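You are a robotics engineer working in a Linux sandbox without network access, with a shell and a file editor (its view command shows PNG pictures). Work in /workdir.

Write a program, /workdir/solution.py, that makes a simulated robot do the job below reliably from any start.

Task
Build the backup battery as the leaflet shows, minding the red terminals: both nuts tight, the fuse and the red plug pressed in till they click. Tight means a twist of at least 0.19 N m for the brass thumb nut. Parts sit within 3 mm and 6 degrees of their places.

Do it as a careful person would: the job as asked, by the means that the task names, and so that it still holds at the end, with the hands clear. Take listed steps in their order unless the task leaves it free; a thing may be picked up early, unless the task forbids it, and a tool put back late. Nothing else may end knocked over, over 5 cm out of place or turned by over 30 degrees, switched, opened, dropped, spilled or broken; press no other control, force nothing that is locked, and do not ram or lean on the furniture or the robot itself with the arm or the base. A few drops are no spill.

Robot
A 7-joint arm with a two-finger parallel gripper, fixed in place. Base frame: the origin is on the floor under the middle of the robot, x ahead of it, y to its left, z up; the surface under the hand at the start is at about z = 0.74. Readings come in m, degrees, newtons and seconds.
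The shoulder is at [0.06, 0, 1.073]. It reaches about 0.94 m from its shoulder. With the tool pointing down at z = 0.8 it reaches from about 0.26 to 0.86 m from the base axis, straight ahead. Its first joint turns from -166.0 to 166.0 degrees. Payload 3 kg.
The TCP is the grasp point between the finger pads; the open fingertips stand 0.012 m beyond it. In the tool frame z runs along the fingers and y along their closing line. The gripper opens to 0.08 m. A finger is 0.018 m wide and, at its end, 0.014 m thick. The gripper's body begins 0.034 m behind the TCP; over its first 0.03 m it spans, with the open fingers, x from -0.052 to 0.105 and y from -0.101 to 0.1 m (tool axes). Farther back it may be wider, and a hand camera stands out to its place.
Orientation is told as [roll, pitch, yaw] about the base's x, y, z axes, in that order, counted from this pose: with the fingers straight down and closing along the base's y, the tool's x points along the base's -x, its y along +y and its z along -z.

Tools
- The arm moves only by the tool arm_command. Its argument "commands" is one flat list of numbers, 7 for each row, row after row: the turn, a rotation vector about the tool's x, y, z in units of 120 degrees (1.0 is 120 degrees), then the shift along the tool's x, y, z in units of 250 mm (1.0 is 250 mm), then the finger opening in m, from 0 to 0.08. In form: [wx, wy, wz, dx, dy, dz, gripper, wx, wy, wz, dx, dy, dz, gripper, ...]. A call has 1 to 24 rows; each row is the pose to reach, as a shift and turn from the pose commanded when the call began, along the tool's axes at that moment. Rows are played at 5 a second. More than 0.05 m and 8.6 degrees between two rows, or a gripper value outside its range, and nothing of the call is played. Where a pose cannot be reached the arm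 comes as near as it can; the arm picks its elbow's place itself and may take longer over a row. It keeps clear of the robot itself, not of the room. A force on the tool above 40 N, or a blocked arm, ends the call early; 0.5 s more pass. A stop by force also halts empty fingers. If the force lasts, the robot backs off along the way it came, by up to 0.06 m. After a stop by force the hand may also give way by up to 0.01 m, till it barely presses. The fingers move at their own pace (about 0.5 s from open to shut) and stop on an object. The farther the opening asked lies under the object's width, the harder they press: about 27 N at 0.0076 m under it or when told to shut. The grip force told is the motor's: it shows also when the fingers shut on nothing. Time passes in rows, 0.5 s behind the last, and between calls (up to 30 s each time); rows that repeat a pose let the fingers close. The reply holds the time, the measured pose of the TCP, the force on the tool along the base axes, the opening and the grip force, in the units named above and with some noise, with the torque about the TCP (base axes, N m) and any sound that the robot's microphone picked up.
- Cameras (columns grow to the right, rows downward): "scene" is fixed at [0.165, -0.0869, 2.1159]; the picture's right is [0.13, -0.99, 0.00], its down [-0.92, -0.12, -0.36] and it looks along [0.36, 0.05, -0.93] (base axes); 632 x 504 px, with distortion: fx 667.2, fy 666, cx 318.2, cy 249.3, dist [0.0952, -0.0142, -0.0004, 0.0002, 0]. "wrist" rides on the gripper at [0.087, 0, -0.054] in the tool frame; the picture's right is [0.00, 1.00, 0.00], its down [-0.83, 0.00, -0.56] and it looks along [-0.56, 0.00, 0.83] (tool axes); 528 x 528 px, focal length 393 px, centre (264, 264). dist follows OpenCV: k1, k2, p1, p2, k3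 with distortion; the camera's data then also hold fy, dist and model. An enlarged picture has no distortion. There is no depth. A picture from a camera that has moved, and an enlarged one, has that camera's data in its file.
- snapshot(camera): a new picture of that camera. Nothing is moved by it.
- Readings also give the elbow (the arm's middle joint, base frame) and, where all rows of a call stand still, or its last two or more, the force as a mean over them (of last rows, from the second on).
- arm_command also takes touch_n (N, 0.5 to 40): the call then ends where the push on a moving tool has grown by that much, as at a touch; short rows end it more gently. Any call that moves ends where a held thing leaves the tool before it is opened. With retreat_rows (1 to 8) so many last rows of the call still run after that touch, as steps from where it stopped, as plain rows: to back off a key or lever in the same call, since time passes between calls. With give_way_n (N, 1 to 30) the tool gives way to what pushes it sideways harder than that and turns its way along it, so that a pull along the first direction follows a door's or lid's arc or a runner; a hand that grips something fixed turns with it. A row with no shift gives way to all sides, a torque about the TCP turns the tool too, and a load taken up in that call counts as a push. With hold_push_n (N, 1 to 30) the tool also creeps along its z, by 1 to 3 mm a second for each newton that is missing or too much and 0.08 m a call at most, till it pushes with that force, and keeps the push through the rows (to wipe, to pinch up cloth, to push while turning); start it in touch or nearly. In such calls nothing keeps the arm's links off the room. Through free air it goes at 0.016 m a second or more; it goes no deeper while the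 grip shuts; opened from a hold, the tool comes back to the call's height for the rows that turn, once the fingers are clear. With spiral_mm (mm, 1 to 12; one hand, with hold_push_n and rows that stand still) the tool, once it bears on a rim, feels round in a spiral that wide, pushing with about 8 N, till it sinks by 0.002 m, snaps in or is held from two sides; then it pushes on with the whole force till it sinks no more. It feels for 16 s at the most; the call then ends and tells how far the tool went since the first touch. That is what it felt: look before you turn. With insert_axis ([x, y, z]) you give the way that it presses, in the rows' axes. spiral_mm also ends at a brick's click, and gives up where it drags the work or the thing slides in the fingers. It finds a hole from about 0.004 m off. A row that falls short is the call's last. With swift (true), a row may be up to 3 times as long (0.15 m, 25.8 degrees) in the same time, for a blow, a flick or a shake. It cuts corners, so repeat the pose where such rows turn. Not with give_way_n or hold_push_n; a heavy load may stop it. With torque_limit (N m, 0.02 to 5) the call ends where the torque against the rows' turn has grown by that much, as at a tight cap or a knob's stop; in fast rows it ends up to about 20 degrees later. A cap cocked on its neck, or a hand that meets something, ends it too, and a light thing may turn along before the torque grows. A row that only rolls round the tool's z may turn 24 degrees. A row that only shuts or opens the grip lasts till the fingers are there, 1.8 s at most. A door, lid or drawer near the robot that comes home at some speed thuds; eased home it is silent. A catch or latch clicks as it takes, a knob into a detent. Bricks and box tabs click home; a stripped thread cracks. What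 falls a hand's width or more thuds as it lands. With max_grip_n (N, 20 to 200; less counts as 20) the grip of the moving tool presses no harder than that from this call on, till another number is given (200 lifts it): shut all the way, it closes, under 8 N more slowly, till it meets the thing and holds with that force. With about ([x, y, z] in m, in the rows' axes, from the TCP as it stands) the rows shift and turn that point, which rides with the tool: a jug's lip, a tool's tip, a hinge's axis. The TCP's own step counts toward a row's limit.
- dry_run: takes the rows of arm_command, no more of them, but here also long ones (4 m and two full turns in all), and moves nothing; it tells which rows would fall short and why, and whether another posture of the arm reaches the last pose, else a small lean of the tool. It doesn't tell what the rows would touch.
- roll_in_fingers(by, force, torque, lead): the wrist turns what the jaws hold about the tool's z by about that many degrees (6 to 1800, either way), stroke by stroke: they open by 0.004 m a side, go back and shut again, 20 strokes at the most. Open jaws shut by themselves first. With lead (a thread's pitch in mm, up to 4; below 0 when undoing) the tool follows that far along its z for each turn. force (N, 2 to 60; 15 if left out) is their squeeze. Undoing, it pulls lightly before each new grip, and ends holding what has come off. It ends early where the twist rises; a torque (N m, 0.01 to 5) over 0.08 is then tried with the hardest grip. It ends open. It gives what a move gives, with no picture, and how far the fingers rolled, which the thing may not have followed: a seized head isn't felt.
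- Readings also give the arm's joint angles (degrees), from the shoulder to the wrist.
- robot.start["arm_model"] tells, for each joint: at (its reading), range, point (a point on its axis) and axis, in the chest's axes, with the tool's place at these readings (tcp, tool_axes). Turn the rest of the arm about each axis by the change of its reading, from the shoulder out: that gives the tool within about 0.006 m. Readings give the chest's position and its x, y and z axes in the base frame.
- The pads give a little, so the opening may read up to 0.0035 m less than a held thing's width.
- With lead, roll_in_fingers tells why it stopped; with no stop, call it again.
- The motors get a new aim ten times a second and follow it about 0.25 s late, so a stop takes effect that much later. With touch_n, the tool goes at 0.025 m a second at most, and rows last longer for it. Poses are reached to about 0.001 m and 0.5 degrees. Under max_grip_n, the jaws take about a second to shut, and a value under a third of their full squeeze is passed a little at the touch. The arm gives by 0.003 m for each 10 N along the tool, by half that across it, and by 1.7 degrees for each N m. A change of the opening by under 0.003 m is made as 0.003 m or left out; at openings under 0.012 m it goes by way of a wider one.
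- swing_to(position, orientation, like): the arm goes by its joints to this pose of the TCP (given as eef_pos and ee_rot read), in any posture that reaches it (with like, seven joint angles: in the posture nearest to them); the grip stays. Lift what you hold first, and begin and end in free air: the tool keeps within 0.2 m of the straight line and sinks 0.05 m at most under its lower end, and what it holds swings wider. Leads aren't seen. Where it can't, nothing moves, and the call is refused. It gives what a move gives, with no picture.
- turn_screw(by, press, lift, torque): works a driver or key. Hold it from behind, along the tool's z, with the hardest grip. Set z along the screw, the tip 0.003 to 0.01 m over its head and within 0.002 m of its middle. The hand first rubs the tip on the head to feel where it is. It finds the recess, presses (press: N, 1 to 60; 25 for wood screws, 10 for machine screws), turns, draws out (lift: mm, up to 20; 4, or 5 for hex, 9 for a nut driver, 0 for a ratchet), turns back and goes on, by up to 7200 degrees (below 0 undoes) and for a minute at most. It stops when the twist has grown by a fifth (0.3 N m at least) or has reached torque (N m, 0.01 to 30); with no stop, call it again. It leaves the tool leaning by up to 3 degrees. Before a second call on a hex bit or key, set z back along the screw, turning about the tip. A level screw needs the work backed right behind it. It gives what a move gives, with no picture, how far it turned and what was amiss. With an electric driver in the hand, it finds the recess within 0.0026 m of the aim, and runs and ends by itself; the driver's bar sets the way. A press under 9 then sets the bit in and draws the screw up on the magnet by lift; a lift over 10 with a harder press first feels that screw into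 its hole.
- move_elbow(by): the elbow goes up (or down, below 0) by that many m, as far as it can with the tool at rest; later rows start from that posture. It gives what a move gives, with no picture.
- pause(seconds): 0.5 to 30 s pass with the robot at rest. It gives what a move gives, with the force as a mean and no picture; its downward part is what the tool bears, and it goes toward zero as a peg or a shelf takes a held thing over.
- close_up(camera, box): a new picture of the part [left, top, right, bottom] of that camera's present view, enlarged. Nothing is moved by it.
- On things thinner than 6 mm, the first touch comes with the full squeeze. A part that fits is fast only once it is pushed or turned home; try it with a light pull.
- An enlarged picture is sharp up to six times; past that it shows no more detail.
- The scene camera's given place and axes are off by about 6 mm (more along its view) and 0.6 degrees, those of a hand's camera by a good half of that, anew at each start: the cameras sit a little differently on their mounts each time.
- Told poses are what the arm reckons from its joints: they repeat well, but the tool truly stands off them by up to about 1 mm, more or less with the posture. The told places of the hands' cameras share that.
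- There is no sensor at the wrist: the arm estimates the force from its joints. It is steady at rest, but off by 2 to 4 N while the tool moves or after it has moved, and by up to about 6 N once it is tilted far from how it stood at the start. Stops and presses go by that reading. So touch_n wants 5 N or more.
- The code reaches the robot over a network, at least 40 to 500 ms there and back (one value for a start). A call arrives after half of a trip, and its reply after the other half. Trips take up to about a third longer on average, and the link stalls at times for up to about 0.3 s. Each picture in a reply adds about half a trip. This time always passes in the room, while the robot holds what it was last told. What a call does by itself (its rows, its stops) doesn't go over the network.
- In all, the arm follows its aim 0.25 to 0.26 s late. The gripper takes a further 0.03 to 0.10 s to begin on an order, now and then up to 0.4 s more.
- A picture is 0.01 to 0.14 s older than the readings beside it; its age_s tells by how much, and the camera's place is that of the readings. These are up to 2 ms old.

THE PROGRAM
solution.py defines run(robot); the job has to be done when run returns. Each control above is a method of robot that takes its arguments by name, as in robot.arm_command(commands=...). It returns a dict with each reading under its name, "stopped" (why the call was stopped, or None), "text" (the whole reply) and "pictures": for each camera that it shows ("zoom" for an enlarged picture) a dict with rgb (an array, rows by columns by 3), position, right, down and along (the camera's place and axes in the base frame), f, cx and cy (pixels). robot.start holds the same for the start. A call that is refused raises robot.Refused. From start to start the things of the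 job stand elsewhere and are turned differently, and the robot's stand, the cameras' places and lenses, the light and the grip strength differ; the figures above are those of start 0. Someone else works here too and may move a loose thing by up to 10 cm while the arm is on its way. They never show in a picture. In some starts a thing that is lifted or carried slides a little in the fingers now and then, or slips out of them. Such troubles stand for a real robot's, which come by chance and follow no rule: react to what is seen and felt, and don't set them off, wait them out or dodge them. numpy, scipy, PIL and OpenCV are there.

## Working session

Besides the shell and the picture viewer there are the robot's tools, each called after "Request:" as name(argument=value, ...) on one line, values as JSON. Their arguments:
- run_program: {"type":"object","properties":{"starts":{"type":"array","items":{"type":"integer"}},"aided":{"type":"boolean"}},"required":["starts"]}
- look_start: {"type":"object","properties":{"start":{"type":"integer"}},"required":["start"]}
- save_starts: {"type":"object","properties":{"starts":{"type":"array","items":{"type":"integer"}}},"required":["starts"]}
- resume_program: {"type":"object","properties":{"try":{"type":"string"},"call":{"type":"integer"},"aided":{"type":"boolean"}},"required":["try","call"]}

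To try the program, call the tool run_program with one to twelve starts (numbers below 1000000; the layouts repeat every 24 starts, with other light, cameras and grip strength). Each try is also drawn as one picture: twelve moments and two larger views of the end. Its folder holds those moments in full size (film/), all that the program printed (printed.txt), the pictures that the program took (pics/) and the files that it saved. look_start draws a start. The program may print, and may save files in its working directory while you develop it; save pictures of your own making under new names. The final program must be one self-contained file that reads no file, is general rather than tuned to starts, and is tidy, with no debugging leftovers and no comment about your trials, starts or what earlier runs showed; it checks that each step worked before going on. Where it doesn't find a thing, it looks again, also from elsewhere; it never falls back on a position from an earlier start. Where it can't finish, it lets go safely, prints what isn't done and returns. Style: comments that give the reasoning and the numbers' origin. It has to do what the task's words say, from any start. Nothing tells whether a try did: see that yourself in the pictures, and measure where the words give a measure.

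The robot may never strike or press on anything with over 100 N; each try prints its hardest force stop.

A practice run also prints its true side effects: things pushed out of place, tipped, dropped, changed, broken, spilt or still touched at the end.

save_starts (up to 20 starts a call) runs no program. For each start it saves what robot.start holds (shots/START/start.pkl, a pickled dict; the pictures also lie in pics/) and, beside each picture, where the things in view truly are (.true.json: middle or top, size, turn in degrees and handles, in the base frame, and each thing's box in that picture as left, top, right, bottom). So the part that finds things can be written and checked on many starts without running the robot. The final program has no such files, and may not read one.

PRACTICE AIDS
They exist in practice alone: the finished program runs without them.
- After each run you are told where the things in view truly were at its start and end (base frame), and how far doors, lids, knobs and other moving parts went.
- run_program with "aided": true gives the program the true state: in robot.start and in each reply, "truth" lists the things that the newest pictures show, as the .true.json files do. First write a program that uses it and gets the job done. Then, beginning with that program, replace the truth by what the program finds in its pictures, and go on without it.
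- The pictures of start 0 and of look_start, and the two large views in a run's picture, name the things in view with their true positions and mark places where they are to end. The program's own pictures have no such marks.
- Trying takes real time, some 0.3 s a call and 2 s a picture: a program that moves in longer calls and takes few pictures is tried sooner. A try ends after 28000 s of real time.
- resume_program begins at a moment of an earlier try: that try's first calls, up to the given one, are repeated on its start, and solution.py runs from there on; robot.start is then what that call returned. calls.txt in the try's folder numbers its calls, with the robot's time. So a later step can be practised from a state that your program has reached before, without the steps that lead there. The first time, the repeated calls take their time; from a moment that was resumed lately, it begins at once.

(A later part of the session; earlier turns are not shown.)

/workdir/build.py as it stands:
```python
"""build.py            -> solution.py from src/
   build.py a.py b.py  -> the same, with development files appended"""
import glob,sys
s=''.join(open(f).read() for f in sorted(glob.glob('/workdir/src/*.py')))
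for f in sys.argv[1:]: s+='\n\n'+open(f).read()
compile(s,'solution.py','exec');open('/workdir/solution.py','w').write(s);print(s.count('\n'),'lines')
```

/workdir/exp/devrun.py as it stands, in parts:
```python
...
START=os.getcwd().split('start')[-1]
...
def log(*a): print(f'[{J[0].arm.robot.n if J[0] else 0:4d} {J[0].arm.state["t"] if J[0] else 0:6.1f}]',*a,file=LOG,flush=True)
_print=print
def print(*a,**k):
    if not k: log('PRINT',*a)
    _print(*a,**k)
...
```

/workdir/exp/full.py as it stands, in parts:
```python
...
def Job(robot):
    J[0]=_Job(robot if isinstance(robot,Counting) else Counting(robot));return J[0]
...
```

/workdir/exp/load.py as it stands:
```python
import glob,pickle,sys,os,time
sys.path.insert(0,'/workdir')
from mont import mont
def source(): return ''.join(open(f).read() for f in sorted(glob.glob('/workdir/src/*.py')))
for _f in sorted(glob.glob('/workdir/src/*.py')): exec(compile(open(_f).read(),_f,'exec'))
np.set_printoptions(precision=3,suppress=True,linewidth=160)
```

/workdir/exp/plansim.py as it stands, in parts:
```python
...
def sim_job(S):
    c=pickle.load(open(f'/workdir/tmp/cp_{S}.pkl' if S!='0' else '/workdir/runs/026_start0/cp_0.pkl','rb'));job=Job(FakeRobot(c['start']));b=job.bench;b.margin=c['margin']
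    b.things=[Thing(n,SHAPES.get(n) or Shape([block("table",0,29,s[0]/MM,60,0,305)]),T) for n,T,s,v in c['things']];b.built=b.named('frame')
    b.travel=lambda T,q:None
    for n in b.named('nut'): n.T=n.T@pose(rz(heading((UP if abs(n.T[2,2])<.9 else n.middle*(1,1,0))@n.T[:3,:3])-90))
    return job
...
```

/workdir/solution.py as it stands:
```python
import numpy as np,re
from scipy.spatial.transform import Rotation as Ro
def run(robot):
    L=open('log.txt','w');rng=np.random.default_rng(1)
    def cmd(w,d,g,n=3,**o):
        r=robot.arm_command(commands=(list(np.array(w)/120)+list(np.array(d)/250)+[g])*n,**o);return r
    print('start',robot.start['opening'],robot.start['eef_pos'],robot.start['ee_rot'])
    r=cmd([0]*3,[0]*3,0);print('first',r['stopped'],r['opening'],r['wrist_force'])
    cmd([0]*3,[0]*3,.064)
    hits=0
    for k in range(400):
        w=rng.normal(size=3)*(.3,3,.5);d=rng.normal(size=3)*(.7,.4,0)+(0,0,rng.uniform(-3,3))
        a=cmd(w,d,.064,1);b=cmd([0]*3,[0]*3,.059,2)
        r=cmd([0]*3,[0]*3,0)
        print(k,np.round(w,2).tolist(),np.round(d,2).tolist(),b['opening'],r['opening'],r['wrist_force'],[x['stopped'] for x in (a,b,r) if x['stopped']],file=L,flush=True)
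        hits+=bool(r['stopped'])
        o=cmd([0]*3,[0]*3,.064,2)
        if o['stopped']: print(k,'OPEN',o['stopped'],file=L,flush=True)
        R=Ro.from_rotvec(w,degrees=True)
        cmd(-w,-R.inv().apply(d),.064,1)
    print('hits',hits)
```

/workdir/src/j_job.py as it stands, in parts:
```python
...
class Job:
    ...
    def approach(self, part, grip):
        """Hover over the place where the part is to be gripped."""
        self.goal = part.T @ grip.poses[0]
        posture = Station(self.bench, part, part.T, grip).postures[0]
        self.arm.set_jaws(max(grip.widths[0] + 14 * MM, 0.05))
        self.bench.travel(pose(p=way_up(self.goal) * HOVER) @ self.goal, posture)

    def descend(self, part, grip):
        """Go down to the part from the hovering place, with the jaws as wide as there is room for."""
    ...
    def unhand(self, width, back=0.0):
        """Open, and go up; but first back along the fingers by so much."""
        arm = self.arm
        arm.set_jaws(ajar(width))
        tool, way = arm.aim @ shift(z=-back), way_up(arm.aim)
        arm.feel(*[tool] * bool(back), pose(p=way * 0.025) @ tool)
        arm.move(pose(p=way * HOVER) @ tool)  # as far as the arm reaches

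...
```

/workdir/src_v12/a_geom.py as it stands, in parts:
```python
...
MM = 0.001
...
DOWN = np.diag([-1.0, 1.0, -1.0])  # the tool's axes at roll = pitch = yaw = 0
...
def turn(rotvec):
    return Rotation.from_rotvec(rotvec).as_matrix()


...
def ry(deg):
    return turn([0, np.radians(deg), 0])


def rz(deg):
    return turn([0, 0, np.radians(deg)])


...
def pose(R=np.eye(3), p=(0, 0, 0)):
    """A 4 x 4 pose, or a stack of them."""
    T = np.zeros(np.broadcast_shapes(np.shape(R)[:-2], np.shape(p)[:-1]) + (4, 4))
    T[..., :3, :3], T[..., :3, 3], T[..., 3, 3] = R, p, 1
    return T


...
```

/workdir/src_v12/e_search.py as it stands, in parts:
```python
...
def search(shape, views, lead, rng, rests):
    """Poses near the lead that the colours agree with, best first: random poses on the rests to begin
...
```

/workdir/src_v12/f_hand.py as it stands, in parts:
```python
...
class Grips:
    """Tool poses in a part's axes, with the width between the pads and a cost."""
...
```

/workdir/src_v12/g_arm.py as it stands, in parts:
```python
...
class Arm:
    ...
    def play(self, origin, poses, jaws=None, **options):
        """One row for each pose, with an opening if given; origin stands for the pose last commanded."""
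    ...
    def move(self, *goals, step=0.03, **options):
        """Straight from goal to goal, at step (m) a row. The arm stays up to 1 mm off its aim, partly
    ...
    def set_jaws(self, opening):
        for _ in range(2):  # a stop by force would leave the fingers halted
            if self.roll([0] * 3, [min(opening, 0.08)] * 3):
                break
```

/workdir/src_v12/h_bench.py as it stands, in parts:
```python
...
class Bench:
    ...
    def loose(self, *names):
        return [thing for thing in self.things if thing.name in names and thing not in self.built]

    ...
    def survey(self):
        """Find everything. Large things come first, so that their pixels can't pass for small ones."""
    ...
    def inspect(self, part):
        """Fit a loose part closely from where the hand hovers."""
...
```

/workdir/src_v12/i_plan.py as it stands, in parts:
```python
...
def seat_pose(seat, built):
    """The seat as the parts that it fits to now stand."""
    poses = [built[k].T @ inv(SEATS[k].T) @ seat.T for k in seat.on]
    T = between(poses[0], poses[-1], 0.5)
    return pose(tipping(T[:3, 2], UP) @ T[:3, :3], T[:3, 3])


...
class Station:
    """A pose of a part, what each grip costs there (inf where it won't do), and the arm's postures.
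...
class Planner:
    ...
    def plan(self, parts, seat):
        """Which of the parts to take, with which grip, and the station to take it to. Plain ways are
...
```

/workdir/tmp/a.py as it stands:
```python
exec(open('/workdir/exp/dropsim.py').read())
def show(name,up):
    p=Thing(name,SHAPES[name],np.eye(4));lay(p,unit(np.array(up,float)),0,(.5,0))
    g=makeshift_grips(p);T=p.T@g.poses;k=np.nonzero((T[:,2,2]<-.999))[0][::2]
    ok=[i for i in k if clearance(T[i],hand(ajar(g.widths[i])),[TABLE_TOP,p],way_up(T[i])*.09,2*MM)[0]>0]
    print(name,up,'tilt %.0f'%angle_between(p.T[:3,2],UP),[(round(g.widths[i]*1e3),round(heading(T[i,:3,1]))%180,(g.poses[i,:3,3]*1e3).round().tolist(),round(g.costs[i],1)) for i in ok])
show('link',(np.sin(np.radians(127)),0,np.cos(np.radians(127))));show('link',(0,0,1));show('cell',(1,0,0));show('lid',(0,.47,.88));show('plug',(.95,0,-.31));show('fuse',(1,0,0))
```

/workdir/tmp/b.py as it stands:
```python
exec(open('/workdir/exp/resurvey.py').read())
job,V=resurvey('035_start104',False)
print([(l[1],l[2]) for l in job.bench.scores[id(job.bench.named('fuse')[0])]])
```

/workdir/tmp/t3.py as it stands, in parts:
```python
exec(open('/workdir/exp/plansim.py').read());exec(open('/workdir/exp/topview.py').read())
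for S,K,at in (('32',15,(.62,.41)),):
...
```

```bash
cd /workdir && cat > exp/spikestat.py <<'E'
import glob,re,collections
C=collections.Counter();S=collections.Counter()
for f in sorted(glob.glob('/workdir/runs/*/log.txt')):
    last=None
    for l in open(f,errors='ignore'):
        m=re.search(r'plan (cell \d) at \[(.*?)\] w (\S+) tcp \[(.*?)\] lean (\d+)>(\d+)',l)
        if m:
            t=[float(x) for x in m[4].split()];last=(m[3],round(t[2]),int(m[5]));C[last]+=1;line=l
        elif ' plan ' in l: last=None
        elif 'its limit' in l and last:
            S[last]+=1;print(f.split('/')[-2],last,l[:170].strip())
for k,n in sorted(C.items(),key=lambda x:-x[1])[:25]: print(k,n,S[k])
E
python3 exp/spikestat.py; grep -n "cell" -B1 -A6 src/c2_parts.py | head -70
```

```text
028_start24 ('56.0', 82, 6) [  95  136.2]    ! arm_command stopped in row 2: the force on the tool passed its limit at  F [-0.6, -1.0, 0.6] g 0.0559 None ['stops so far: 1, the hardest at 64 N']
031_start28 ('56.0', 82, 18) [  75  129.0]    ! arm_command stopped in row 1: the force on the tool passed its limit at 40 N (the readings are from after the stop); the c F [-0.4, 0.6, -5.3] g 0.0559
035_start104 ('56.0', 82, 6) [ 127  186.0]    ! arm_command stopped in row 1: the force on the tool passed its limit at 68 N (the readings are from after the stop); the c F [-0.4, -0.9, 0.2] g 0.0559
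037_start12 ('56.0', 82, 6) [  95  149.9]    ! arm_command stopped in row 1: the force on the tool passed its limit at 41 N (the readings are from after the stop); the c F [-0.1, 0.3, 0.9] g 0.056 N
043_start56 ('56.0', 82, 6) [ 125  185.2]    ! arm_command stopped in row 1: the force on the tool passed its limit at 114 N (the readings are from after the stop); the  F [2.0, 0.5, -1.0] g 0.0659
('56.0', 82, 6) 155 4
('56.0', 82, 18) 137 1
('56.0', 82, 12) 17 0
('56.0', 79, 12) 13 0
('56.0', 81, 36) 7 0
('27.0', 79, 12) 5 0
('48.0', 15, 15) 5 0
('56.0', 78, 30) 4 0
('68.0', 85, 30) 4 0
('56.0', 78, 18) 3 0
('56.0', 77, 12) 3 0
('27.0', 79, 6) 3 0
('27.0', 79, 0) 3 0
('27.0', 78, 43) 2 0
('27.0', 77, 18) 2 0
('56.0', 79, 18) 2 0
('64.0', 45, 0) 2 0
('56.0', 85, 12) 2 0
('56.0', 81, 37) 2 0
('27.0', 79, 24) 2 0
('56.0', 81, 24) 1 0
('56.0', 85, 0) 1 0
('56.0', 60, 37) 1 0
('56.0', 85, 6) 1 0
('27.0', 75, 20) 1 0
6-
7:PITCH = 30.6  # from cell to cell: 27 of cell and a gap of 3.6 for the divider
8-STUD_X = 68.8
9-POST_Y = 18
10-FLOOR, RIB_TOP, PILLAR_TOP, STUD_TOP = 8.5, 23, 128.8, 163
11:DISC_TOP, POST_TOP = 91, 101  # on a cell
12-LID_TOP, FUSE_SEAT, PLUG_SEAT, SOCKET_X = 16, 28, 30, 36  # on the lid
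13-BLADE, PIN = 10.2, 12  # what the fuse and the plug sink in by
14-SLOT_X = 24  # on the holder
15-LEAD = 1  # of the studs' thread
16-SIDES = (-1, 1)
17-
--
24-        + [block("grey", k * PITCH, 0, 2.2, 57.2, FLOOR, RIB_TOP) for k in (-1, 0, 1)]),
25:    "cell": Shape(
26-        [block("blue", 0, 0, 27, 56, 0, 84), block("white", 0, 0, 27, 56, 84, 88, top=1),
27-         peg("red", 0, POST_Y, 17, 88, DISC_TOP), peg("black", 0, -POST_Y, 17, 88, DISC_TOP)]
28-        + [peg("steel", 0, s * POST_Y, 6, DISC_TOP, POST_TOP, top=1) for s in SIDES]),
29-    "divider": Shape([block("green", 0, 0, 2.5, 55, 0, 73.4), block("green", 0, 0, 2.5, 16, 73.4, 100)]),
30-    "link": Shape(
31-        [block("orange", 0, 0, 14, 14, 3.9, 26, top=1.5), block("copper", 0, 0, 44.6, 14, 0, 3.9)],
--
55-STUD = Shape([peg("steel", 0, 0, 5.8, -LID_TOP, STUD_TOP - PILLAR_TOP - LID_TOP, top=1)])  # from the lid's top
56:STOCK = dict(cell=4, lid=1, divider=3, fuse=1, plug=1, link=3, stand=1, rail=1, holder=1, rack=1, nut=2)
57-RACK_SLOTS = [shift(40 * MM * k, 0, 6 * MM) for k in (-1, 0, 1)]
58-
59-# The ways that things may lie: the frame and the aids are never upset; a part lies on one of
60-# the large faces of its hull, or stands.
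61-STANDING = np.eye(3)[None]
62-RESTS = dict.fromkeys(("frame", "holder", "rack", "rail", "stand"), STANDING)
--
67-TWINS = {name: [pose(rz(a)) for a in range(0, 360, step)] for name, step in dict(
68:    cell=360, lid=360, divider=180, link=180, fuse=180, plug=180, nut=45).items()}
69-OVERTURNED = pose(rx(180), (0, 0, 21 * MM))  # a nut the other way up, with its knurl in the same place
70-
71-
72-def nearest_twin(name, T, other):
73-    if name == "nut":  # round, for all that matters
74-        return pose(tipping(other[:3, 2], T[:3, 2]) @ other[:3, :3], T[:3, 3])
```

```bash
cd /workdir && cat > exp/spike2.py <<'E'
def _run(robot):
    job=Job(robot);b,arm,P=job.bench,job.arm,job.planner;rng=np.random.default_rng(int(START))
    b.survey();L=open('spikes.txt','w');t0=time.time()
    part,g,st=P.plan(b.loose('cell'),SEATS[1])
    G=g.poses[0];flip=180*(G[1,1]<0)
    def base(h,lean):
        R=ry(lean)@rz(flip)@DOWN
        return pose(R,(np.array([0,0,h])-R[:,2]*PAD_MIDDLE)*MM)
    while time.time()-t0<1300:
        try:
            job.approach(part,g);b.inspect(part)
            if part.T[2,2]<.99: log('toppled');return
            leans=[l for l in (-18,-12,-6,0,6,12,18) if np.isfinite(Station(b,part,part.T,Grips([base(68,l)],[.056],[0]),room=2*MM).costs[0])]
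            log('leans',leans,flip)
            job.descend(part,g);part.tried=[]
            for c in range(25):
                h,lean=rng.uniform(70,83),rng.choice(leans or [0])
                arm.set_jaws(.064);arm.move(part.T@base(h,lean))
                poses,jaws,info=[],[],[]
                for k in range(8):
                    w=rng.normal(size=3)*(.3,.5,.5);d=rng.normal(size=3)*(.6,.35,.4)
                    T=part.T@base(h,lean)@pose(turn(np.radians(w)),d*MM)
                    poses+=[poses[-1] if poses else arm.aim,T,T];jaws+=[.060,.060,0];info.append((w.round(2).tolist(),d.round(2).tolist()))
                ok=arm.play(arm.aim,poses,jaws)
                n=8
                if not ok:
                    m=re.search(r'row (\d+)',arm.state['stopped']);n=(int(m[1])-1)//3+1 if m else 8
                _print(json.dumps([round(h,2),int(lean),n,arm.state['stopped'],arm.opening,None if ok else info[n-1]]),file=L,flush=True)
                if not ok or abs(arm.opening-.056)>.002: break
            job.unhand(.062)
        except Setback as e:
            log('setback',e);job.unhand(.07)
import re,json
E
python3 build.py exp/devrun.py exp/spike2.py exp/full.py; grep -n "^def turn" -A8 src/a_geom.py
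```

```text
2683 lines
33:def turn(rotvec):
34-    return Rotation.from_rotvec(rotvec).as_matrix()
35-
36-
37-def rx(deg):
38-    return turn([np.radians(deg), 0, 0])
39-
40-
41-def ry(deg):
```

Request:
run_program(starts=[56,24,28,104,12,48], aided=true)

```text
start 56: the program ran to its end; ended at 1328 s after 960 calls; force stops 0; side effects: none; picture: runs/045_start56/film.png
truly, at the start (base frame, m): battery frame middle [0.532, 0.563, 0.821], turned 38.0 degrees; blue battery cell middle [0.548, 0.368, 0.79], turned 125.0 degrees; blue battery cell middle [0.187, 0.59, 0.79], turned 57.0 degrees; blue battery cell middle [0.454, 0.315, 0.79], turned 144.0 degrees; blue battery cell middle [0.267, 0.575, 0.79], turned 143.0 degrees; green cell divider middle [0.353, 0.671, 0.796], turned -74.0 degrees; orange cell link middle [0.523, 0.267, 0.757], turned -56.0 degrees; green cell divider middle [0.365, 0.63, 0.796], turned -74.0 degrees; orange cell link middle [0.661, 0.527, 0.753], turned 71.0 degrees; green cell divider middle [0.375, 0.594, 0.796], turned -74.0 degrees; orange cell link middle [0.661, 0.128, 0.753], turned 135.0 degrees; black battery lid middle [0.822, 0.371, 0.769], turned -157.0 degrees; brass thumb nut middle [0.635, 0.475, 0.748], turned 104.0 degrees; brass thumb nut middle [0.877, 0.26, 0.748], turned -134.0 degrees; yellow fuse middle [0.427, 0.434, 0.744], turned 144.0 degrees; red isolator plug middle [0.616, 0.407, 0.749], turned -164.0 degrees
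truly, at the end (base frame, m): battery frame middle [0.531, 0.563, 0.821], turned 36.0 degrees; black battery lid middle [0.531, 0.564, 0.878], turned 37.0 degrees; brass thumb nut middle [0.476, 0.522, 0.893], turned -179.0 degrees; brass thumb nut middle [0.586, 0.604, 0.893], turned -128.0 degrees; yellow fuse middle [0.502, 0.543, 0.903], turned -144.0 degrees; red isolator plug middle [0.56, 0.585, 0.906], turned -143.0 degrees; divider rack middle [0.364, 0.631, 0.755], turned -74.0 degrees; backup battery leaflet middle [0.594, 0.881, 0.873], turned -38.0 degrees; link board middle [0.586, 0.285, 0.747], turned -32.0 degrees; lid rest middle [0.771, 0.359, 0.756], turned -65.0 degrees
The battery is built.

start 24: the program ran to its end; ended at 1407 s after 983 calls; force stops 0; side effects: none; picture: runs/045_start24/film.png
truly, at the start (base frame, m): battery frame middle [0.643, -0.114, 0.821], turned -88.0 degrees; blue battery cell middle [0.622, 0.325, 0.79], turned -75.0 degrees; blue battery cell middle [0.581, 0.107, 0.79], turned 83.0 degrees; blue battery cell middle [0.762, 0.168, 0.79], turned -168.0 degrees; blue battery cell middle [0.578, 0.268, 0.79], turned 90.0 degrees; green cell divider middle [0.669, 0.163, 0.796], turned -85.0 degrees; orange cell link middle [0.48, -0.413, 0.753], turned -171.0 degrees; green cell divider middle [0.673, 0.121, 0.796], turned -85.0 degrees; orange cell link middle [0.74, -0.192, 0.753], turned -6.0 degrees; green cell divider middle [0.676, 0.084, 0.796], turned -85.0 degrees; orange cell link middle [0.756, -0.143, 0.753], turned -152.0 degrees; black battery lid middle [0.877, -0.243, 0.764], turned -4.0 degrees; brass thumb nut middle [0.59, 0.016, 0.748], turned -86.0 degrees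; brass thumb nut middle [0.556, -0.122, 0.748], turned -64.0 degrees; yellow fuse middle [0.641, 0.019, 0.744], turned -65.0 degrees; red isolator plug middle [0.461, -0.355, 0.749], turned 105.0 degrees
truly, at the end (base frame, m): battery frame middle [0.644, -0.114, 0.821], turned -89.0 degrees; black battery lid middle [0.645, -0.114, 0.878], turned -89.0 degrees; brass thumb nut middle [0.645, -0.183, 0.893], turned 34.0 degrees; brass thumb nut middle [0.643, -0.045, 0.893], turned -159.0 degrees; yellow fuse middle [0.645, -0.078, 0.903], turned -89.0 degrees; red isolator plug middle [0.646, -0.15, 0.906], turned -89.0 degrees; link board middle [0.58, -0.26, 0.747], turned -90.0 degrees; lid rest middle [0.715, -0.325, 0.756], turned -90.0 degrees; fuse block middle [0.615, -0.37, 0.748], turned -90.0 degrees; divider rack middle [0.673, 0.123, 0.755], turned -85.0 degrees
the fuse: it doesn't sit right
The battery is built.

start 28: the program ran to its end; ended at 1521 s after 977 calls; force stops 0; side effects: none; picture: runs/045_start28/film.png
truly, at the start (base frame, m): battery frame middle [0.498, 0.542, 0.821], turned -44.0 degrees; blue battery cell middle [0.356, 0.394, 0.79], turned -126.0 degrees; blue battery cell middle [0.153, 0.753, 0.79], turned 150.0 degrees; blue battery cell middle [0.222, 0.571, 0.79], turned 114.0 degrees; blue battery cell middle [0.316, 0.534, 0.79], turned 93.0 degrees; green cell divider middle [0.354, 0.756, 0.796], turned -30.0 degrees; orange cell link middle [0.517, 0.322, 0.753], turned 94.0 degrees; green cell divider middle [0.391, 0.735, 0.796], turned -30.0 degrees; orange cell link middle [0.795, 0.299, 0.753], turned 120.0 degrees; green cell divider middle [0.423, 0.717, 0.796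], turned -30.0 degrees; orange cell link middle [0.705, 0.316, 0.769], turned -34.0 degrees; black battery lid middle [0.562, 0.64, 0.764], turned -61.0 degrees; brass thumb nut middle [0.672, 0.521, 0.748], turned 108.0 degrees; brass thumb nut middle [0.595, 0.237, 0.748], turned -84.0 degrees; yellow fuse middle [0.811, 0.222, 0.744], turned 16.0 degrees; red isolator plug middle [0.376, 0.464, 0.749], turned -83.0 degrees
truly, at the end (base frame, m): battery frame middle [0.501, 0.545, 0.821], turned -47.0 degrees; blue battery cell middle [0.469, 0.578, 0.799], turned -47.0 degrees; blue battery cell middle [0.491, 0.556, 0.799], turned 133.0 degrees; black battery lid middle [0.502, 0.545, 0.878], turned -47.0 degrees; brass thumb nut middle [0.548, 0.495, 0.893], turned 102.0 degrees; brass thumb nut middle [0.453, 0.595, 0.893], turned -28.0 degrees; yellow fuse middle [0.477, 0.571, 0.903], turned -47.0 degrees; red isolator plug middle [0.527, 0.519, 0.906], turned -47.0 degrees; link board middle [0.573, 0.382, 0.747], turned -57.0 degrees; lid rest middle [0.735, 0.417, 0.756], turned -45.0 degrees; divider rack middle [0.389, 0.736, 0.755], turned -30.0 degrees; fuse block middle [0.685, 0.305, 0.748], turned -37.0 degrees
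cell 2: the arm fell short
the right divider: the divider has shifted in the fingers
the fuse: it doesn't sit right
The battery is built.

start 104: the program ran to its end; ended at 1357 s after 999 calls; force stops 0; side effects: none; picture: runs/045_start104/film.png
truly, at the start (base frame, m): battery frame middle [0.532, 0.563, 0.821], turned 38.0 degrees; blue battery cell middle [0.548, 0.368, 0.79], turned 125.0 degrees; blue battery cell middle [0.186, 0.59, 0.79], turned 57.0 degrees; blue battery cell middle [0.454, 0.315, 0.79], turned 144.0 degrees; blue battery cell middle [0.267, 0.575, 0.79], turned 143.0 degrees; green cell divider middle [0.353, 0.671, 0.796], turned -74.0 degrees; orange cell link middle [0.523, 0.267, 0.757], turned -56.0 degrees; green cell divider middle [0.364, 0.63, 0.796], turned -74.0 degrees; orange cell link middle [0.661, 0.527, 0.753], turned 71.0 degrees; green cell divider middle [0.375, 0.594, 0.796], turned -74.0 degrees; orange cell link middle [0.661, 0.128, 0.753], turned 135.0 degrees; black battery lid middle [0.822, 0.371, 0.769], turned -157.0 degrees; brass thumb nut middle [0.635, 0.475, 0.748], turned 104.0 degrees; brass thumb nut middle [0.877, 0.261, 0.748], turned -134.0 degrees; yellow fuse middle [0.427, 0.435, 0.744], turned 144.0 degrees; red isolator plug middle [0.616, 0.407, 0.749], turned -164.0 degrees
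truly, at the end (base frame, m): battery frame middle [0.531, 0.564, 0.821], turned 38.0 degrees; blue battery cell middle [0.543, 0.573, 0.799], turned 37.0 degrees; blue battery cell middle [0.495, 0.536, 0.799], turned 38.0 degrees; blue battery cell middle [0.519, 0.555, 0.799], turned -143.0 degrees; blue battery cell middle [0.567, 0.592, 0.799], turned -143.0 degrees; black battery lid middle [0.532, 0.564, 0.878], turned 38.0 degrees; brass thumb nut middle [0.476, 0.522, 0.893], turned -174.0 degrees; brass thumb nut middle [0.586, 0.606, 0.893], turned -126.0 degrees; yellow fuse middle [0.503, 0.543, 0.903], turned -143.0 degrees; red isolator plug middle [0.56, 0.586, 0.906], turned -143.0 degrees; divider rack middle [0.364, 0.632, 0.755], turned -74.0 degrees; backup battery leaflet middle [0.593, 0.881, 0.873], turned -38.0 degrees; link board middle [0.586, 0.285, 0.747], turned -32.0 degrees; lid rest middle [0.771, 0.359, 0.756], turned -65.0 degrees
the right front link: the link has shifted in the fingers
the right nut: the nut can't be made out from there
The battery is built.

start 12: the program ran to its end; ended at 1573 s after 1089 calls; force stops 0; side effects: none; picture: runs/045_start12/film.png
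truly, at the start (base frame, m): battery frame middle [0.536, 0.589, 0.821], turned 39.0 degrees; blue battery cell middle [0.482, 0.399, 0.79], turned -64.0 degrees; blue battery cell middle [0.345, 0.544, 0.79], turned 70.0 degrees; blue battery cell middle [0.288, 0.8, 0.79], turned -87.0 degrees; blue battery cell middle [0.182, 0.703, 0.79], turned -31.0 degrees; green cell divider middle [0.259, 0.675, 0.796], turned -33.0 degrees; orange cell link middle [0.805, 0.313, 0.753], turned 84.0 degrees; green cell divider middle [0.295, 0.652, 0.796], turned -33.0 degrees; orange cell link middle [0.33, 0.432, 0.753], turned -32.0 degrees; green cell divider middle [0.326, 0.631, 0.796], turned -33.0 degrees; orange cell link middle [0.729, 0.233, 0.753], turned 98.0 degrees; black battery lid middle [0.741, 0.559, 0.764], turned -63.0 degrees; brass thumb nut middle [0.527, 0.152, 0.748], turned 105.0 degrees; brass thumb nut middle [0.456, 0.29, 0.748], turned 53.0 degrees; yellow fuse middle [0.565, 0.484, 0.744], turned 43.0 degrees; red isolator plug middle [0.643, 0.217, 0.749], turned -97.0 degrees
truly, at the end (base frame, m): battery frame middle [0.514, 0.558, 0.821], turned 38.0 degrees; blue battery cell middle [0.479, 0.53, 0.799], turned 38.0 degrees; blue battery cell middle [0.503, 0.549, 0.799], turned -142.0 degrees; blue battery cell middle [0.551, 0.586, 0.799], turned -142.0 degrees; blue battery cell middle [0.527, 0.568, 0.799], turned 38.0 degrees; black battery lid middle [0.516, 0.558, 0.878], turned 38.0 degrees; brass thumb nut middle [0.568, 0.601, 0.893], turned -57.0 degrees; brass thumb nut middle [0.46, 0.516, 0.893], turned -176.0 degrees; yellow fuse middle [0.487, 0.536, 0.903], turned 38.0 degrees; red isolator plug middle [0.544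, 0.58, 0.906], turned 38.0 degrees; link board middle [0.594, 0.368, 0.747], turned -45.0 degrees; backup battery leaflet middle [0.608, 0.892, 0.873], turned -56.0 degrees; lid rest middle [0.735, 0.417, 0.756], turned -45.0 degrees; divider rack middle [0.294, 0.652, 0.755], turned -33.0 degrees; fuse block middle [0.697, 0.314, 0.748], turned -45.0 degrees
the left nut: the nut seems to have been moved
the right nut: the nut isn't where it was
the fuse: it won't go in
The battery is built.

start 48: the program ran to its end; ended at 1740 s after 963 calls; force stops 0; side effects: none; picture: runs/045_start48/film.png
truly, at the start (base frame, m): battery frame middle [0.643, -0.114, 0.821], turned -88.0 degrees; blue battery cell middle [0.621, 0.326, 0.79], turned -75.0 degrees; blue battery cell middle [0.581, 0.108, 0.79], turned 83.0 degrees; blue battery cell middle [0.762, 0.168, 0.79], turned -168.0 degrees; blue battery cell middle [0.578, 0.268, 0.79], turned 90.0 degrees; green cell divider middle [0.669, 0.164, 0.796], turned -85.0 degrees; orange cell link middle [0.48, -0.413, 0.753], turned -170.0 degrees; green cell divider middle [0.673, 0.121, 0.796], turned -85.0 degrees; orange cell link middle [0.74, -0.192, 0.753], turned -6.0 degrees; green cell divider middle [0.676, 0.084, 0.796], turned -85.0 degrees; orange cell link middle [0.756, -0.143, 0.753], turned -152.0 degrees; black battery lid middle [0.878, -0.243, 0.764], turned -4.0 degrees; brass thumb nut middle [0.59, 0.016, 0.748], turned -86.0 degrees; brass thumb nut middle [0.556, -0.122, 0.748], turned -64.0 degrees; yellow fuse middle [0.641, 0.019, 0.744], turned -65.0 degrees; red isolator plug middle [0.461, -0.355, 0.749], turned 105.0 degrees
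truly, at the end (base frame, m): battery frame middle [0.64, -0.114, 0.821], turned -87.0 degrees; blue battery cell middle [0.639, -0.099, 0.799], turned 93.0 degrees; blue battery cell middle [0.64, -0.129, 0.799], turned -88.0 degrees; blue battery cell middle [0.638, -0.068, 0.799], turned -87.0 degrees; black battery lid middle [0.639, -0.115, 0.878], turned -87.0 degrees; brass thumb nut middle [0.637, -0.045, 0.893], turned -148.0 degrees; brass thumb nut middle [0.643, -0.182, 0.893], turned 20.0 degrees; yellow fuse middle [0.638, -0.079, 0.903], turned 93.0 degrees; red isolator plug middle [0.641, -0.151, 0.906], turned -87.0 degrees; link board middle [0.58, -0.26, 0.747], turned -90.0 degrees; lid rest middle [0.715, -0.325, 0.756], turned -90.0 degrees; fuse block middle [0.615, -0.37, 0.748], turned -90.0 degrees; divider rack middle [0.673, 0.122, 0.755], turned -85.0 degrees
The battery is built.
```

```bash
cd /workdir && sed -i 's/^def _run(robot):/def run(robot):/' exp/spike2.py && python3 build.py exp/devrun.py exp/spike2.py exp/full.py && tail -8 solution.py
```

```text
2683 lines
_run=run
_Job=Job
def Job(robot):
    J[0]=_Job(robot if isinstance(robot,Counting) else Counting(robot));return J[0]
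def run(robot):
    try: _run(robot)
    except Exception: log(traceback.format_exc());_print('CRASH',traceback.format_exc()[-300:])
    log('END real',round(time.time()-T0),'cpu',round(time.process_time()),'rss',__import__('resource').getrusage(0).ru_maxrss//1024)
```

Request:
run_program(starts=[56,24,28,12], aided=true)

```text
start 56: the program ran to its end; ended at 2388 s after 1303 calls; force stops 6, the hardest at 40 N; side effects: none; picture: runs/046_start56/film.png
truly, at the start (base frame, m): battery frame middle [0.532, 0.563, 0.821], turned 38.0 degrees; blue battery cell middle [0.548, 0.368, 0.79], turned 125.0 degrees; blue battery cell middle [0.187, 0.59, 0.79], turned 57.0 degrees; blue battery cell middle [0.454, 0.315, 0.79], turned 144.0 degrees; blue battery cell middle [0.267, 0.575, 0.79], turned 143.0 degrees; green cell divider middle [0.353, 0.671, 0.796], turned -74.0 degrees; orange cell link middle [0.523, 0.267, 0.757], turned -56.0 degrees; green cell divider middle [0.365, 0.63, 0.796], turned -74.0 degrees; orange cell link middle [0.661, 0.527, 0.753], turned 71.0 degrees; green cell divider middle [0.375, 0.594, 0.796], turned -74.0 degrees; orange cell link middle [0.661, 0.128, 0.753], turned 135.0 degrees; black battery lid middle [0.822, 0.371, 0.769], turned -157.0 degrees; brass thumb nut middle [0.635, 0.475, 0.748], turned 104.0 degrees; brass thumb nut middle [0.877, 0.26, 0.748], turned -134.0 degrees; yellow fuse middle [0.427, 0.434, 0.744], turned 144.0 degrees; red isolator plug middle [0.616, 0.407, 0.749], turned -164.0 degrees
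truly, at the end (base frame, m): battery frame middle [0.532, 0.563, 0.821], turned 38.0 degrees; blue battery cell middle [0.548, 0.368, 0.79], turned 125.0 degrees; blue battery cell middle [0.187, 0.59, 0.79], turned 57.0 degrees; blue battery cell middle [0.454, 0.315, 0.79], turned 144.0 degrees; blue battery cell middle [0.339, 0.552, 0.79], turned 127.0 degrees; green cell divider middle [0.356, 0.674, 0.796], turned -67.0 degrees; orange cell link middle [0.523, 0.267, 0.757], turned -56.0 degrees; green cell divider middle [0.371, 0.636, 0.796], turned -66.0 degrees; orange cell link middle [0.661, 0.527, 0.753], turned 71.0 degrees; green cell divider middle [0.384, 0.597, 0.796], turned -66.0 degrees; orange cell link middle [0.661, 0.128, 0.753], turned 135.0 degrees; black battery lid middle [0.822, 0.371, 0.769], turned -157.0 degrees; brass thumb nut middle [0.635, 0.475, 0.748], turned 104.0 degrees; brass thumb nut middle [0.877, 0.26, 0.748], turned -134.0 degrees; yellow fuse middle [0.427, 0.434, 0.744], turned 144.0 degrees; red isolator plug middle [0.616, 0.407, 0.749], turned -164.0 degrees

start 24: the program ran to its end; ended at 2300 s after 834 calls; force stops 4, the hardest at 40 N; side effects: none; picture: runs/046_start24/film.png
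truly, at the start (base frame, m): battery frame middle [0.643, -0.114, 0.821], turned -88.0 degrees; blue battery cell middle [0.622, 0.325, 0.79], turned -75.0 degrees; blue battery cell middle [0.581, 0.107, 0.79], turned 83.0 degrees; blue battery cell middle [0.762, 0.168, 0.79], turned -168.0 degrees; blue battery cell middle [0.578, 0.268, 0.79], turned 90.0 degrees; green cell divider middle [0.669, 0.163, 0.796], turned -85.0 degrees; orange cell link middle [0.48, -0.413, 0.753], turned -171.0 degrees; green cell divider middle [0.673, 0.121, 0.796], turned -85.0 degrees; orange cell link middle [0.74, -0.192, 0.753], turned -6.0 degrees; green cell divider middle [0.676, 0.084, 0.796], turned -85.0 degrees; orange cell link middle [0.756, -0.143, 0.753], turned -152.0 degrees; black battery lid middle [0.877, -0.243, 0.764], turned -4.0 degrees; brass thumb nut middle [0.59, 0.016, 0.748], turned -86.0 degrees; brass thumb nut middle [0.556, -0.122, 0.748], turned -64.0 degrees; yellow fuse middle [0.641, 0.019, 0.744], turned -65.0 degrees; red isolator plug middle [0.461, -0.355, 0.749], turned 105.0 degrees
truly, at the end (base frame, m): battery frame middle [0.643, -0.114, 0.821], turned -88.0 degrees; blue battery cell middle [0.622, 0.325, 0.79], turned -75.0 degrees; blue battery cell middle [0.581, 0.107, 0.79], turned 83.0 degrees; blue battery cell middle [0.762, 0.168, 0.79], turned -168.0 degrees; blue battery cell middle [0.486, 0.186, 0.79], turned 95.0 degrees; green cell divider middle [0.669, 0.163, 0.796], turned -85.0 degrees; green cell divider middle [0.673, 0.121, 0.796], turned -85.0 degrees; orange cell link middle [0.74, -0.192, 0.753], turned -6.0 degrees; green cell divider middle [0.676, 0.084, 0.796], turned -85.0 degrees; orange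 cell link middle [0.756, -0.143, 0.753], turned -152.0 degrees; black battery lid middle [0.877, -0.243, 0.764], turned -4.0 degrees; brass thumb nut middle [0.59, 0.016, 0.748], turned -86.0 degrees; yellow fuse middle [0.641, 0.019, 0.744], turned -65.0 degrees; divider rack middle [0.673, 0.122, 0.755], turned -85.0 degrees; backup battery leaflet middle [0.928, 0.219, 0.873], turned -97.0 degrees

start 28: the program ran to its end; ended at 2574 s after 1941 calls; force stops 1, the hardest at 40 N; side effects: none; picture: runs/046_start28/film.png
truly, at the start (base frame, m): battery frame middle [0.498, 0.542, 0.821], turned -44.0 degrees; blue battery cell middle [0.356, 0.394, 0.79], turned -126.0 degrees; blue battery cell middle [0.153, 0.753, 0.79], turned 150.0 degrees; blue battery cell middle [0.222, 0.571, 0.79], turned 114.0 degrees; blue battery cell middle [0.316, 0.534, 0.79], turned 93.0 degrees; green cell divider middle [0.354, 0.756, 0.796], turned -30.0 degrees; orange cell link middle [0.517, 0.322, 0.753], turned 94.0 degrees; green cell divider middle [0.391, 0.735, 0.796], turned -30.0 degrees; orange cell link middle [0.795, 0.299, 0.753], turned 120.0 degrees; green cell divider middle [0.423, 0.717, 0.796], turned -30.0 degrees; orange cell link middle [0.705, 0.316, 0.769], turned -34.0 degrees; black battery lid middle [0.562, 0.64, 0.764], turned -61.0 degrees; brass thumb nut middle [0.672, 0.521, 0.748], turned 108.0 degrees; brass thumb nut middle [0.595, 0.237, 0.748], turned -84.0 degrees; yellow fuse middle [0.811, 0.222, 0.744], turned 16.0 degrees; red isolator plug middle [0.376, 0.464, 0.749], turned -83.0 degrees
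truly, at the end (base frame, m): battery frame middle [0.498, 0.542, 0.821], turned -44.0 degrees; blue battery cell middle [0.271, 0.295, 0.753], turned -121.0 degrees; blue battery cell middle [0.153, 0.753, 0.79], turned 150.0 degrees; blue battery cell middle [0.222, 0.571, 0.79], turned 114.0 degrees; blue battery cell middle [0.316, 0.534, 0.79], turned 93.0 degrees; green cell divider middle [0.354, 0.756, 0.796], turned -30.0 degrees; orange cell link middle [0.517, 0.322, 0.753], turned 94.0 degrees; green cell divider middle [0.391, 0.735, 0.796], turned -30.0 degrees; orange cell link middle [0.795, 0.299, 0.753], turned 120.0 degrees; green cell divider middle [0.423, 0.717, 0.796], turned -30.0 degrees; orange cell link middle [0.705, 0.316, 0.769], turned -34.0 degrees; black battery lid middle [0.562, 0.64, 0.764], turned -61.0 degrees; brass thumb nut middle [0.672, 0.521, 0.748], turned 108.0 degrees; brass thumb nut middle [0.595, 0.237, 0.748], turned -84.0 degrees; yellow fuse middle [0.811, 0.222, 0.744], turned 16.0 degrees; red isolator plug middle [0.376, 0.464, 0.749], turned -83.0 degrees

start 12: the program ran to its end; ended at 2715 s after 1553 calls; force stops 5, the hardest at 54 N; side effects: none; picture: runs/046_start12/film.png
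truly, at the start (base frame, m): battery frame middle [0.536, 0.589, 0.821], turned 39.0 degrees; blue battery cell middle [0.482, 0.399, 0.79], turned -64.0 degrees; blue battery cell middle [0.345, 0.544, 0.79], turned 70.0 degrees; blue battery cell middle [0.288, 0.8, 0.79], turned -87.0 degrees; blue battery cell middle [0.182, 0.703, 0.79], turned -31.0 degrees; green cell divider middle [0.259, 0.675, 0.796], turned -33.0 degrees; orange cell link middle [0.805, 0.313, 0.753], turned 84.0 degrees; green cell divider middle [0.295, 0.652, 0.796], turned -33.0 degrees; orange cell link middle [0.33, 0.432, 0.753], turned -32.0 degrees; green cell divider middle [0.326, 0.631, 0.796], turned -33.0 degrees; orange cell link middle [0.729, 0.233, 0.753], turned 98.0 degrees; black battery lid middle [0.741, 0.559, 0.764], turned -63.0 degrees; brass thumb nut middle [0.527, 0.152, 0.748], turned 105.0 degrees; brass thumb nut middle [0.456, 0.29, 0.748], turned 53.0 degrees; yellow fuse middle [0.565, 0.484, 0.744], turned 43.0 degrees; red isolator plug middle [0.643, 0.217, 0.749], turned -97.0 degrees
truly, at the end (base frame, m): battery frame middle [0.536, 0.589, 0.821], turned 39.0 degrees; blue battery cell middle [0.698, 0.156, 0.753], turned -162.0 degrees; blue battery cell middle [0.345, 0.544, 0.79], turned 70.0 degrees; blue battery cell middle [0.288, 0.8, 0.79], turned -87.0 degrees; blue battery cell middle [0.182, 0.703, 0.79], turned -31.0 degrees; green cell divider middle [0.259, 0.675, 0.796], turned -33.0 degrees; orange cell link middle [0.805, 0.313, 0.753], turned 84.0 degrees; green cell divider middle [0.295, 0.652, 0.796], turned -33.0 degrees; orange cell link middle [0.33, 0.432, 0.753], turned -32.0 degrees; green cell divider middle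 [0.326, 0.631, 0.796], turned -33.0 degrees; orange cell link middle [0.729, 0.233, 0.753], turned 98.0 degrees; black battery lid middle [0.741, 0.559, 0.764], turned -63.0 degrees; brass thumb nut middle [0.527, 0.152, 0.748], turned 105.0 degrees; brass thumb nut middle [0.456, 0.29, 0.748], turned 53.0 degrees; yellow fuse middle [0.565, 0.484, 0.744], turned 43.0 degrees; red isolator plug middle [0.665, 0.244, 0.749], turned -31.0 degrees
```

```bash
cd /workdir; python3 - <<'E'
import json,glob,collections
for f in sorted(glob.glob('runs/046*/spikes.txt')):
    R=[json.loads(l) for l in open(f)]
    print(f,len(R),sum(r[2] for r in R),collections.Counter(r[1] for r in R))
    print(' bad opening',sum(abs(r[4]-.056)>.002 for r in R))
    for r in R:
        if r[3]: print('  ',r[0],r[1],r[3][:80],r[4],r[5])
E
head -30 runs/046_start24/log.txt | cut -c1-200; head -20 runs/046_start24/spikes.txt; sed -n 60,75p runs/046_start24/calls.txt
```

```text
runs/046_start12/spikes.txt 76 588 Counter({18: 19, -12: 13, 6: 13, -6: 10, -18: 8, 12: 7, 0: 6})
 bad opening 3
   80.0 18 stopped in row 3: the force on the tool passed its limit at 40 N (the readings a 0.0636 [[0.32, 0.23, 0.11], [0.5, 0.14, -0.46]]
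   80.45 -18 stopped in row 15: the force on the tool passed its limit at 40 N (the readings  0.056 [[-0.19, -0.06, -0.45], [-1.29, 0.16, 0.22]]
   79.06 6 stopped in row 6: the force on the tool passed its limit at 54 N (the readings a 0.056 [[-0.08, 0.01, 0.12], [0.63, -0.31, -0.01]]
   76.41 -12 stopped in row 21: the force on the tool passed its limit at 40 N (the readings  0.056 [[-0.08, 0.17, 0.8], [-0.3, -0.74, 0.41]]
   76.05 0 stopped in row 15: the force on the tool passed its limit at 40 N (the readings  0.064 [[0.18, -0.33, 0.67], [0.68, -1.08, 0.82]]
runs/046_start24/spikes.txt 185 1466 Counter({0: 38, -12: 32, -6: 26, 6: 25, 12: 23, 18: 21, -18: 20})
 bad opening 8
   79.86 -6 stopped in row 9: the force on the tool passed its limit at 40 N (the readings a 0.0657 [[-0.55, -0.91, -0.41], [0.19, 0.13, 0.21]]
   79.96 -12 stopped in row 21: the force on the tool passed its limit at 40 N (the readings  0.0559 [[-0.09, -0.09, -0.79], [-0.88, 0.28, -0.21]]
   79.93 -12 stopped in row 3: the force on the tool passed its limit at 40 N (the readings a 0.0608 [[0.58, -0.11, -0.04], [-0.15, 0.61, 0.06]]
   79.18 6 stopped in row 21: the force on the tool passed its limit at 40 N (the readings  0.0657 [[-0.17, -0.29, 0.17], [0.22, 0.11, -0.18]]
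runs/046_start28/spikes.txt 59 467 Counter({12: 11, 0: 11, 6: 9, -6: 8, -18: 8, -12: 6, 18: 6})
 bad opening 3
   79.92 0 stopped in row 9: the force on the tool passed its limit at 40 N (the readings a 0.0602 [[0.01, -0.45, -0.45], [0.45, 0.11, -0.48]]
runs/046_start56/spikes.txt 146 1149 Counter({0: 43, 18: 40, 6: 23, 12: 20, -6: 9, -12: 8, -18: 3})
 bad opening 4
   79.44 -6 stopped in row 18: the force on the tool passed its limit at 40 N (the readings  0.0659 [[0.16, 0.45, 0.49], [-0.48, -0.1, 0.3]]
   80.18 -12 stopped in row 12: the force on the tool passed its limit at 40 N (the readings  0.0659 [[0.39, 0.42, -0.18], [0.95, -0.12, 0.13]]
   79.74 12 stopped in row 6: the force on the tool passed its limit at 40 N (the readings a 0.0653 [[-0.61, 0.42, -0.36], [0.79, 0.04, 0.41]]
   76.59 -12 stopped in row 21: the force on the tool passed its limit at 40 N (the readings  0.056 [[0.04, 0.22, 0.0], [0.05, 0.58, -0.07]]
   79.59 6 stopped in row 15: the force on the tool passed its limit at 40 N (the readings  0.0558 [[-0.07, -1.34, 0.29], [0.05, 0.18, 0.7]]
   77.69 0 stopped in row 15: the force on the tool passed its limit at 40 N (the readings  0.0558 [[0.09, -1.51, -0.61], [0.27, 0.05, -0.88]]
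[  50   87.8] leans [-18, -12, -6, 0, 6, 12, 18] 0
[ 137  339.3] setback the cell isn't where it was
[ 145  351.4] leans [-18, -12, -6, 0, 6, 12, 18] 0
[ 183  467.5]    ! arm_command stopped in row 9: the force on the tool passed its limit at 40 N (the readings are from after the stop); the c F [0.9, 0.9, -2.1] g 0.0657 None []
[ 191  478.8] leans [-18, -12, -6, 0, 6, 12, 18] 0
[ 278  751.6] leans [-18, -12, -6, 0, 6, 12, 18] 0
[ 328  905.4]    ! arm_command stopped in row 21: the force on the tool passed its limit at 40 N (the readings are from after the stop); the  F [-0.9, 2.2, -1.1] g 0.0559 None []
[ 345  931.9] setback the cell can't be made out from there
[ 353  942.4] leans [-18, -12, -6, 0, 6, 12, 18] 0
[ 422 1140.1] setback the cell isn't where it was
[ 430 1150.8] leans [-18, -12, -6, 0, 6, 12, 18] 0
[ 499 1342.5] setback the cell isn't where it was
[ 507 1353.7] leans [-18, -12, -6, 0, 6, 12, 18] 0
[ 544 1468.7]    ! arm_command stopped in row 3: the force on the tool passed its limit at 40 N (the readings are from after the stop); the c F [-1.4, -0.2, -0.7] g 0.0608 None []
[ 552 1478.3] leans [-18, -12, -6, 0, 6, 12, 18] 0
[ 568 1518.8]    ! arm_command stopped in row 21: the force on the tool passed its limit at 40 N (the readings are from after the stop); the  F [1.4, 0.1, 0.7] g 0.0657 None []
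[ 575 1532.3] leans [-18, -12, -6, 0, 6, 12, 18] 0
[ 670 1812.2] setback the cell isn't where it was
[ 678 1823.7] leans [-18, -12, -6, 0, 6, 12, 18] 0
[ 753 2044.8] setback the cell isn't where it was
[ 761 2056.2] leans [-18, -12, -6, 0, 6, 12, 18] 0
[ 834 2300.4] END real 1409 cpu 59 rss 439
[74.29, 12, 8, null, 0.0559, null]
[80.76, -6, 8, null, 0.0559, null]
[76.96, -18, 8, null, 0.0562, null]
[82.04, 6, 8, null, 0.0559, null]
[79.27, 18, 8, null, 0.0559, null]
[81.16, -6, 8, null, 0.0559, null]
[78.85, -12, 8, null, 0.0559, null]
[72.51, -12, 8, null, 0.0559, null]
[75.63, -6, 8, null, 0.0559, null]
[74.05, 0, 8, null, 0.0559, null]
[81.74, -6, 8, null, 0.0559, null]
[81.51, 18, 8, null, 0.0559, null]
[81.09, 12, 8, null, 0.0559, null]
[80.63, 0, 8, null, 0.0559, null]
[82.37, -12, 8, null, 0.0559, null]
[73.15, 0, 8, null, 0.0562, null]
[74.48, -18, 8, null, 0.0559, null]
[75.63, 0, 8, null, 0.0559, null]
[78.19, -18, 8, null, 0.0562, null]
[75.0, 18, 8, null, 0.0559, null]
60 107.0 s arm_command
61 114.2 s arm_command
62 115.6 s arm_command
63 116.7 s arm_command
64 124.0 s arm_command
65 125.2 s arm_command
66 126.6 s arm_command
67 133.9 s arm_command
68 135.1 s arm_command
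69 136.1 s arm_command
70 143.5 s arm_command
71 144.9 s arm_command
72 146.4 s arm_command
73 154.1 s arm_command
74 155.5 s arm_command
75 156.3 s arm_command
```

```bash
cd /workdir
grep -l "its limit" runs/0[34]*/log.txt | while read f; do case $f in *046*|*044*|*033*) continue;; esac; grep -B3 "its limit" $f | grep -E "plan|limit|inspect|load" | cut -c1-150 | sed "s|^|$(echo $f|cut -d/ -f2) |"; done | head -40
cat > exp/cellgrips.py <<'E'
exec(open('/workdir/exp/plansim.py').read())
job=sim_job('14');b=job.bench;P=job.planner
for seat in SEATS[1:5]:
    part=b.loose('cell')[0];print(seat.label)
    for h in (64,67,70,73,76,79,82,85):
        row=[]
        for lean in range(-36,37,6):
            poses=[]
            for flip in (0,180):
                R=ry(lean)@rz(flip)@DOWN;poses.append(pose(R,(np.array([0,0,h])-R[:,2]*PAD_MIDDLE)*MM))
            c=Station(b,part,seat_pose(seat,b.built),Grips(poses,[.056]*2,[0]*2),seat).costs
            row.append('%4.1f/%4.1f'%tuple(c) if np.isfinite(c).any() else '    -    ')
        print(h,' '.join(row).replace(' inf','   -'))
    part.T=seat_pose(seat,b.built);b.built.append(part)
E
python3 exp/cellgrips.py
```

```text
031_start28 [  68  121.4]   load 0.74 [-0.32 -0.38 -0.24]mm [0.02 0.15 0.07]deg g 0.0559 32.2
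031_start28 [  75  129.0]    ! arm_command stopped in row 1: the force on the tool passed its limit at 40 N (the readings are from after the stop); the c F [-0.4,
035_start104 [ 115  168.2] plan cell 2 at [0.45 0.32 0.79] w 56.0 tcp [-0.61  0.   81.77] lean 6>6 seat cost 0.2 0.8s
035_start104 [ 120  178.0]   inspect [0.79 0.59] [-0.25 -0.03 -0.  ]mm [-0.    0.   -0.11]deg lift -0.0 tilt 0
035_start104 [ 127  186.0]    ! arm_command stopped in row 1: the force on the tool passed its limit at 68 N (the readings are from after the stop); the c F [-0.4,
036_start32 [  21   21.7]    ! arm_command stopped in row 5: the force on the tool passed its limit at 64 N (the readings are from after the stop); the c F [-0.3,
036_start32 [  35   39.0]    ! arm_command stopped in row 5: the force on the tool passed its limit at 59 N (the readings are from after the stop); the c F [-1.0,
037_start12 [  82  133.3] plan cell 3 at [0.18 0.7  0.79] w 56.0 tcp [-0.61  0.   81.77] lean 6>6 seat cost 0.2 0.6s
037_start12 [  88  141.3]   inspect [0.6 0.5] [ 0.11  0.18 -0.  ]mm [-0.    0.   -0.25]deg lift -0.0 tilt 0
037_start12 [  95  149.9]    ! arm_command stopped in row 1: the force on the tool passed its limit at 41 N (the readings are from after the stop); the c F [-0.1,
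043_start56 [ 113  167.2] plan cell 2 at [0.45 0.31 0.79] w 56.0 tcp [-0.61  0.   81.77] lean 6>6 seat cost 0.2 0.6s
043_start56 [ 118  177.0]   inspect [0.79 0.62] [-0.17 -0.55  0.  ]mm [ 0.   -0.    0.12]deg lift 0.0 tilt 0
043_start56 [ 125  185.2]    ! arm_command stopped in row 1: the force on the tool passed its limit at 114 N (the readings are from after the stop); the  F [2.0, Traceback (most recent call last):
  File "/workdir/exp/cellgrips.py", line 2, in <module>
    job=sim_job('14');b=job.bench;P=job.planner
  File "<string>", line 3, in sim_job
FileNotFoundError: [Errno 2] No such file or directory: '/workdir/tmp/cp_14.pkl'
```

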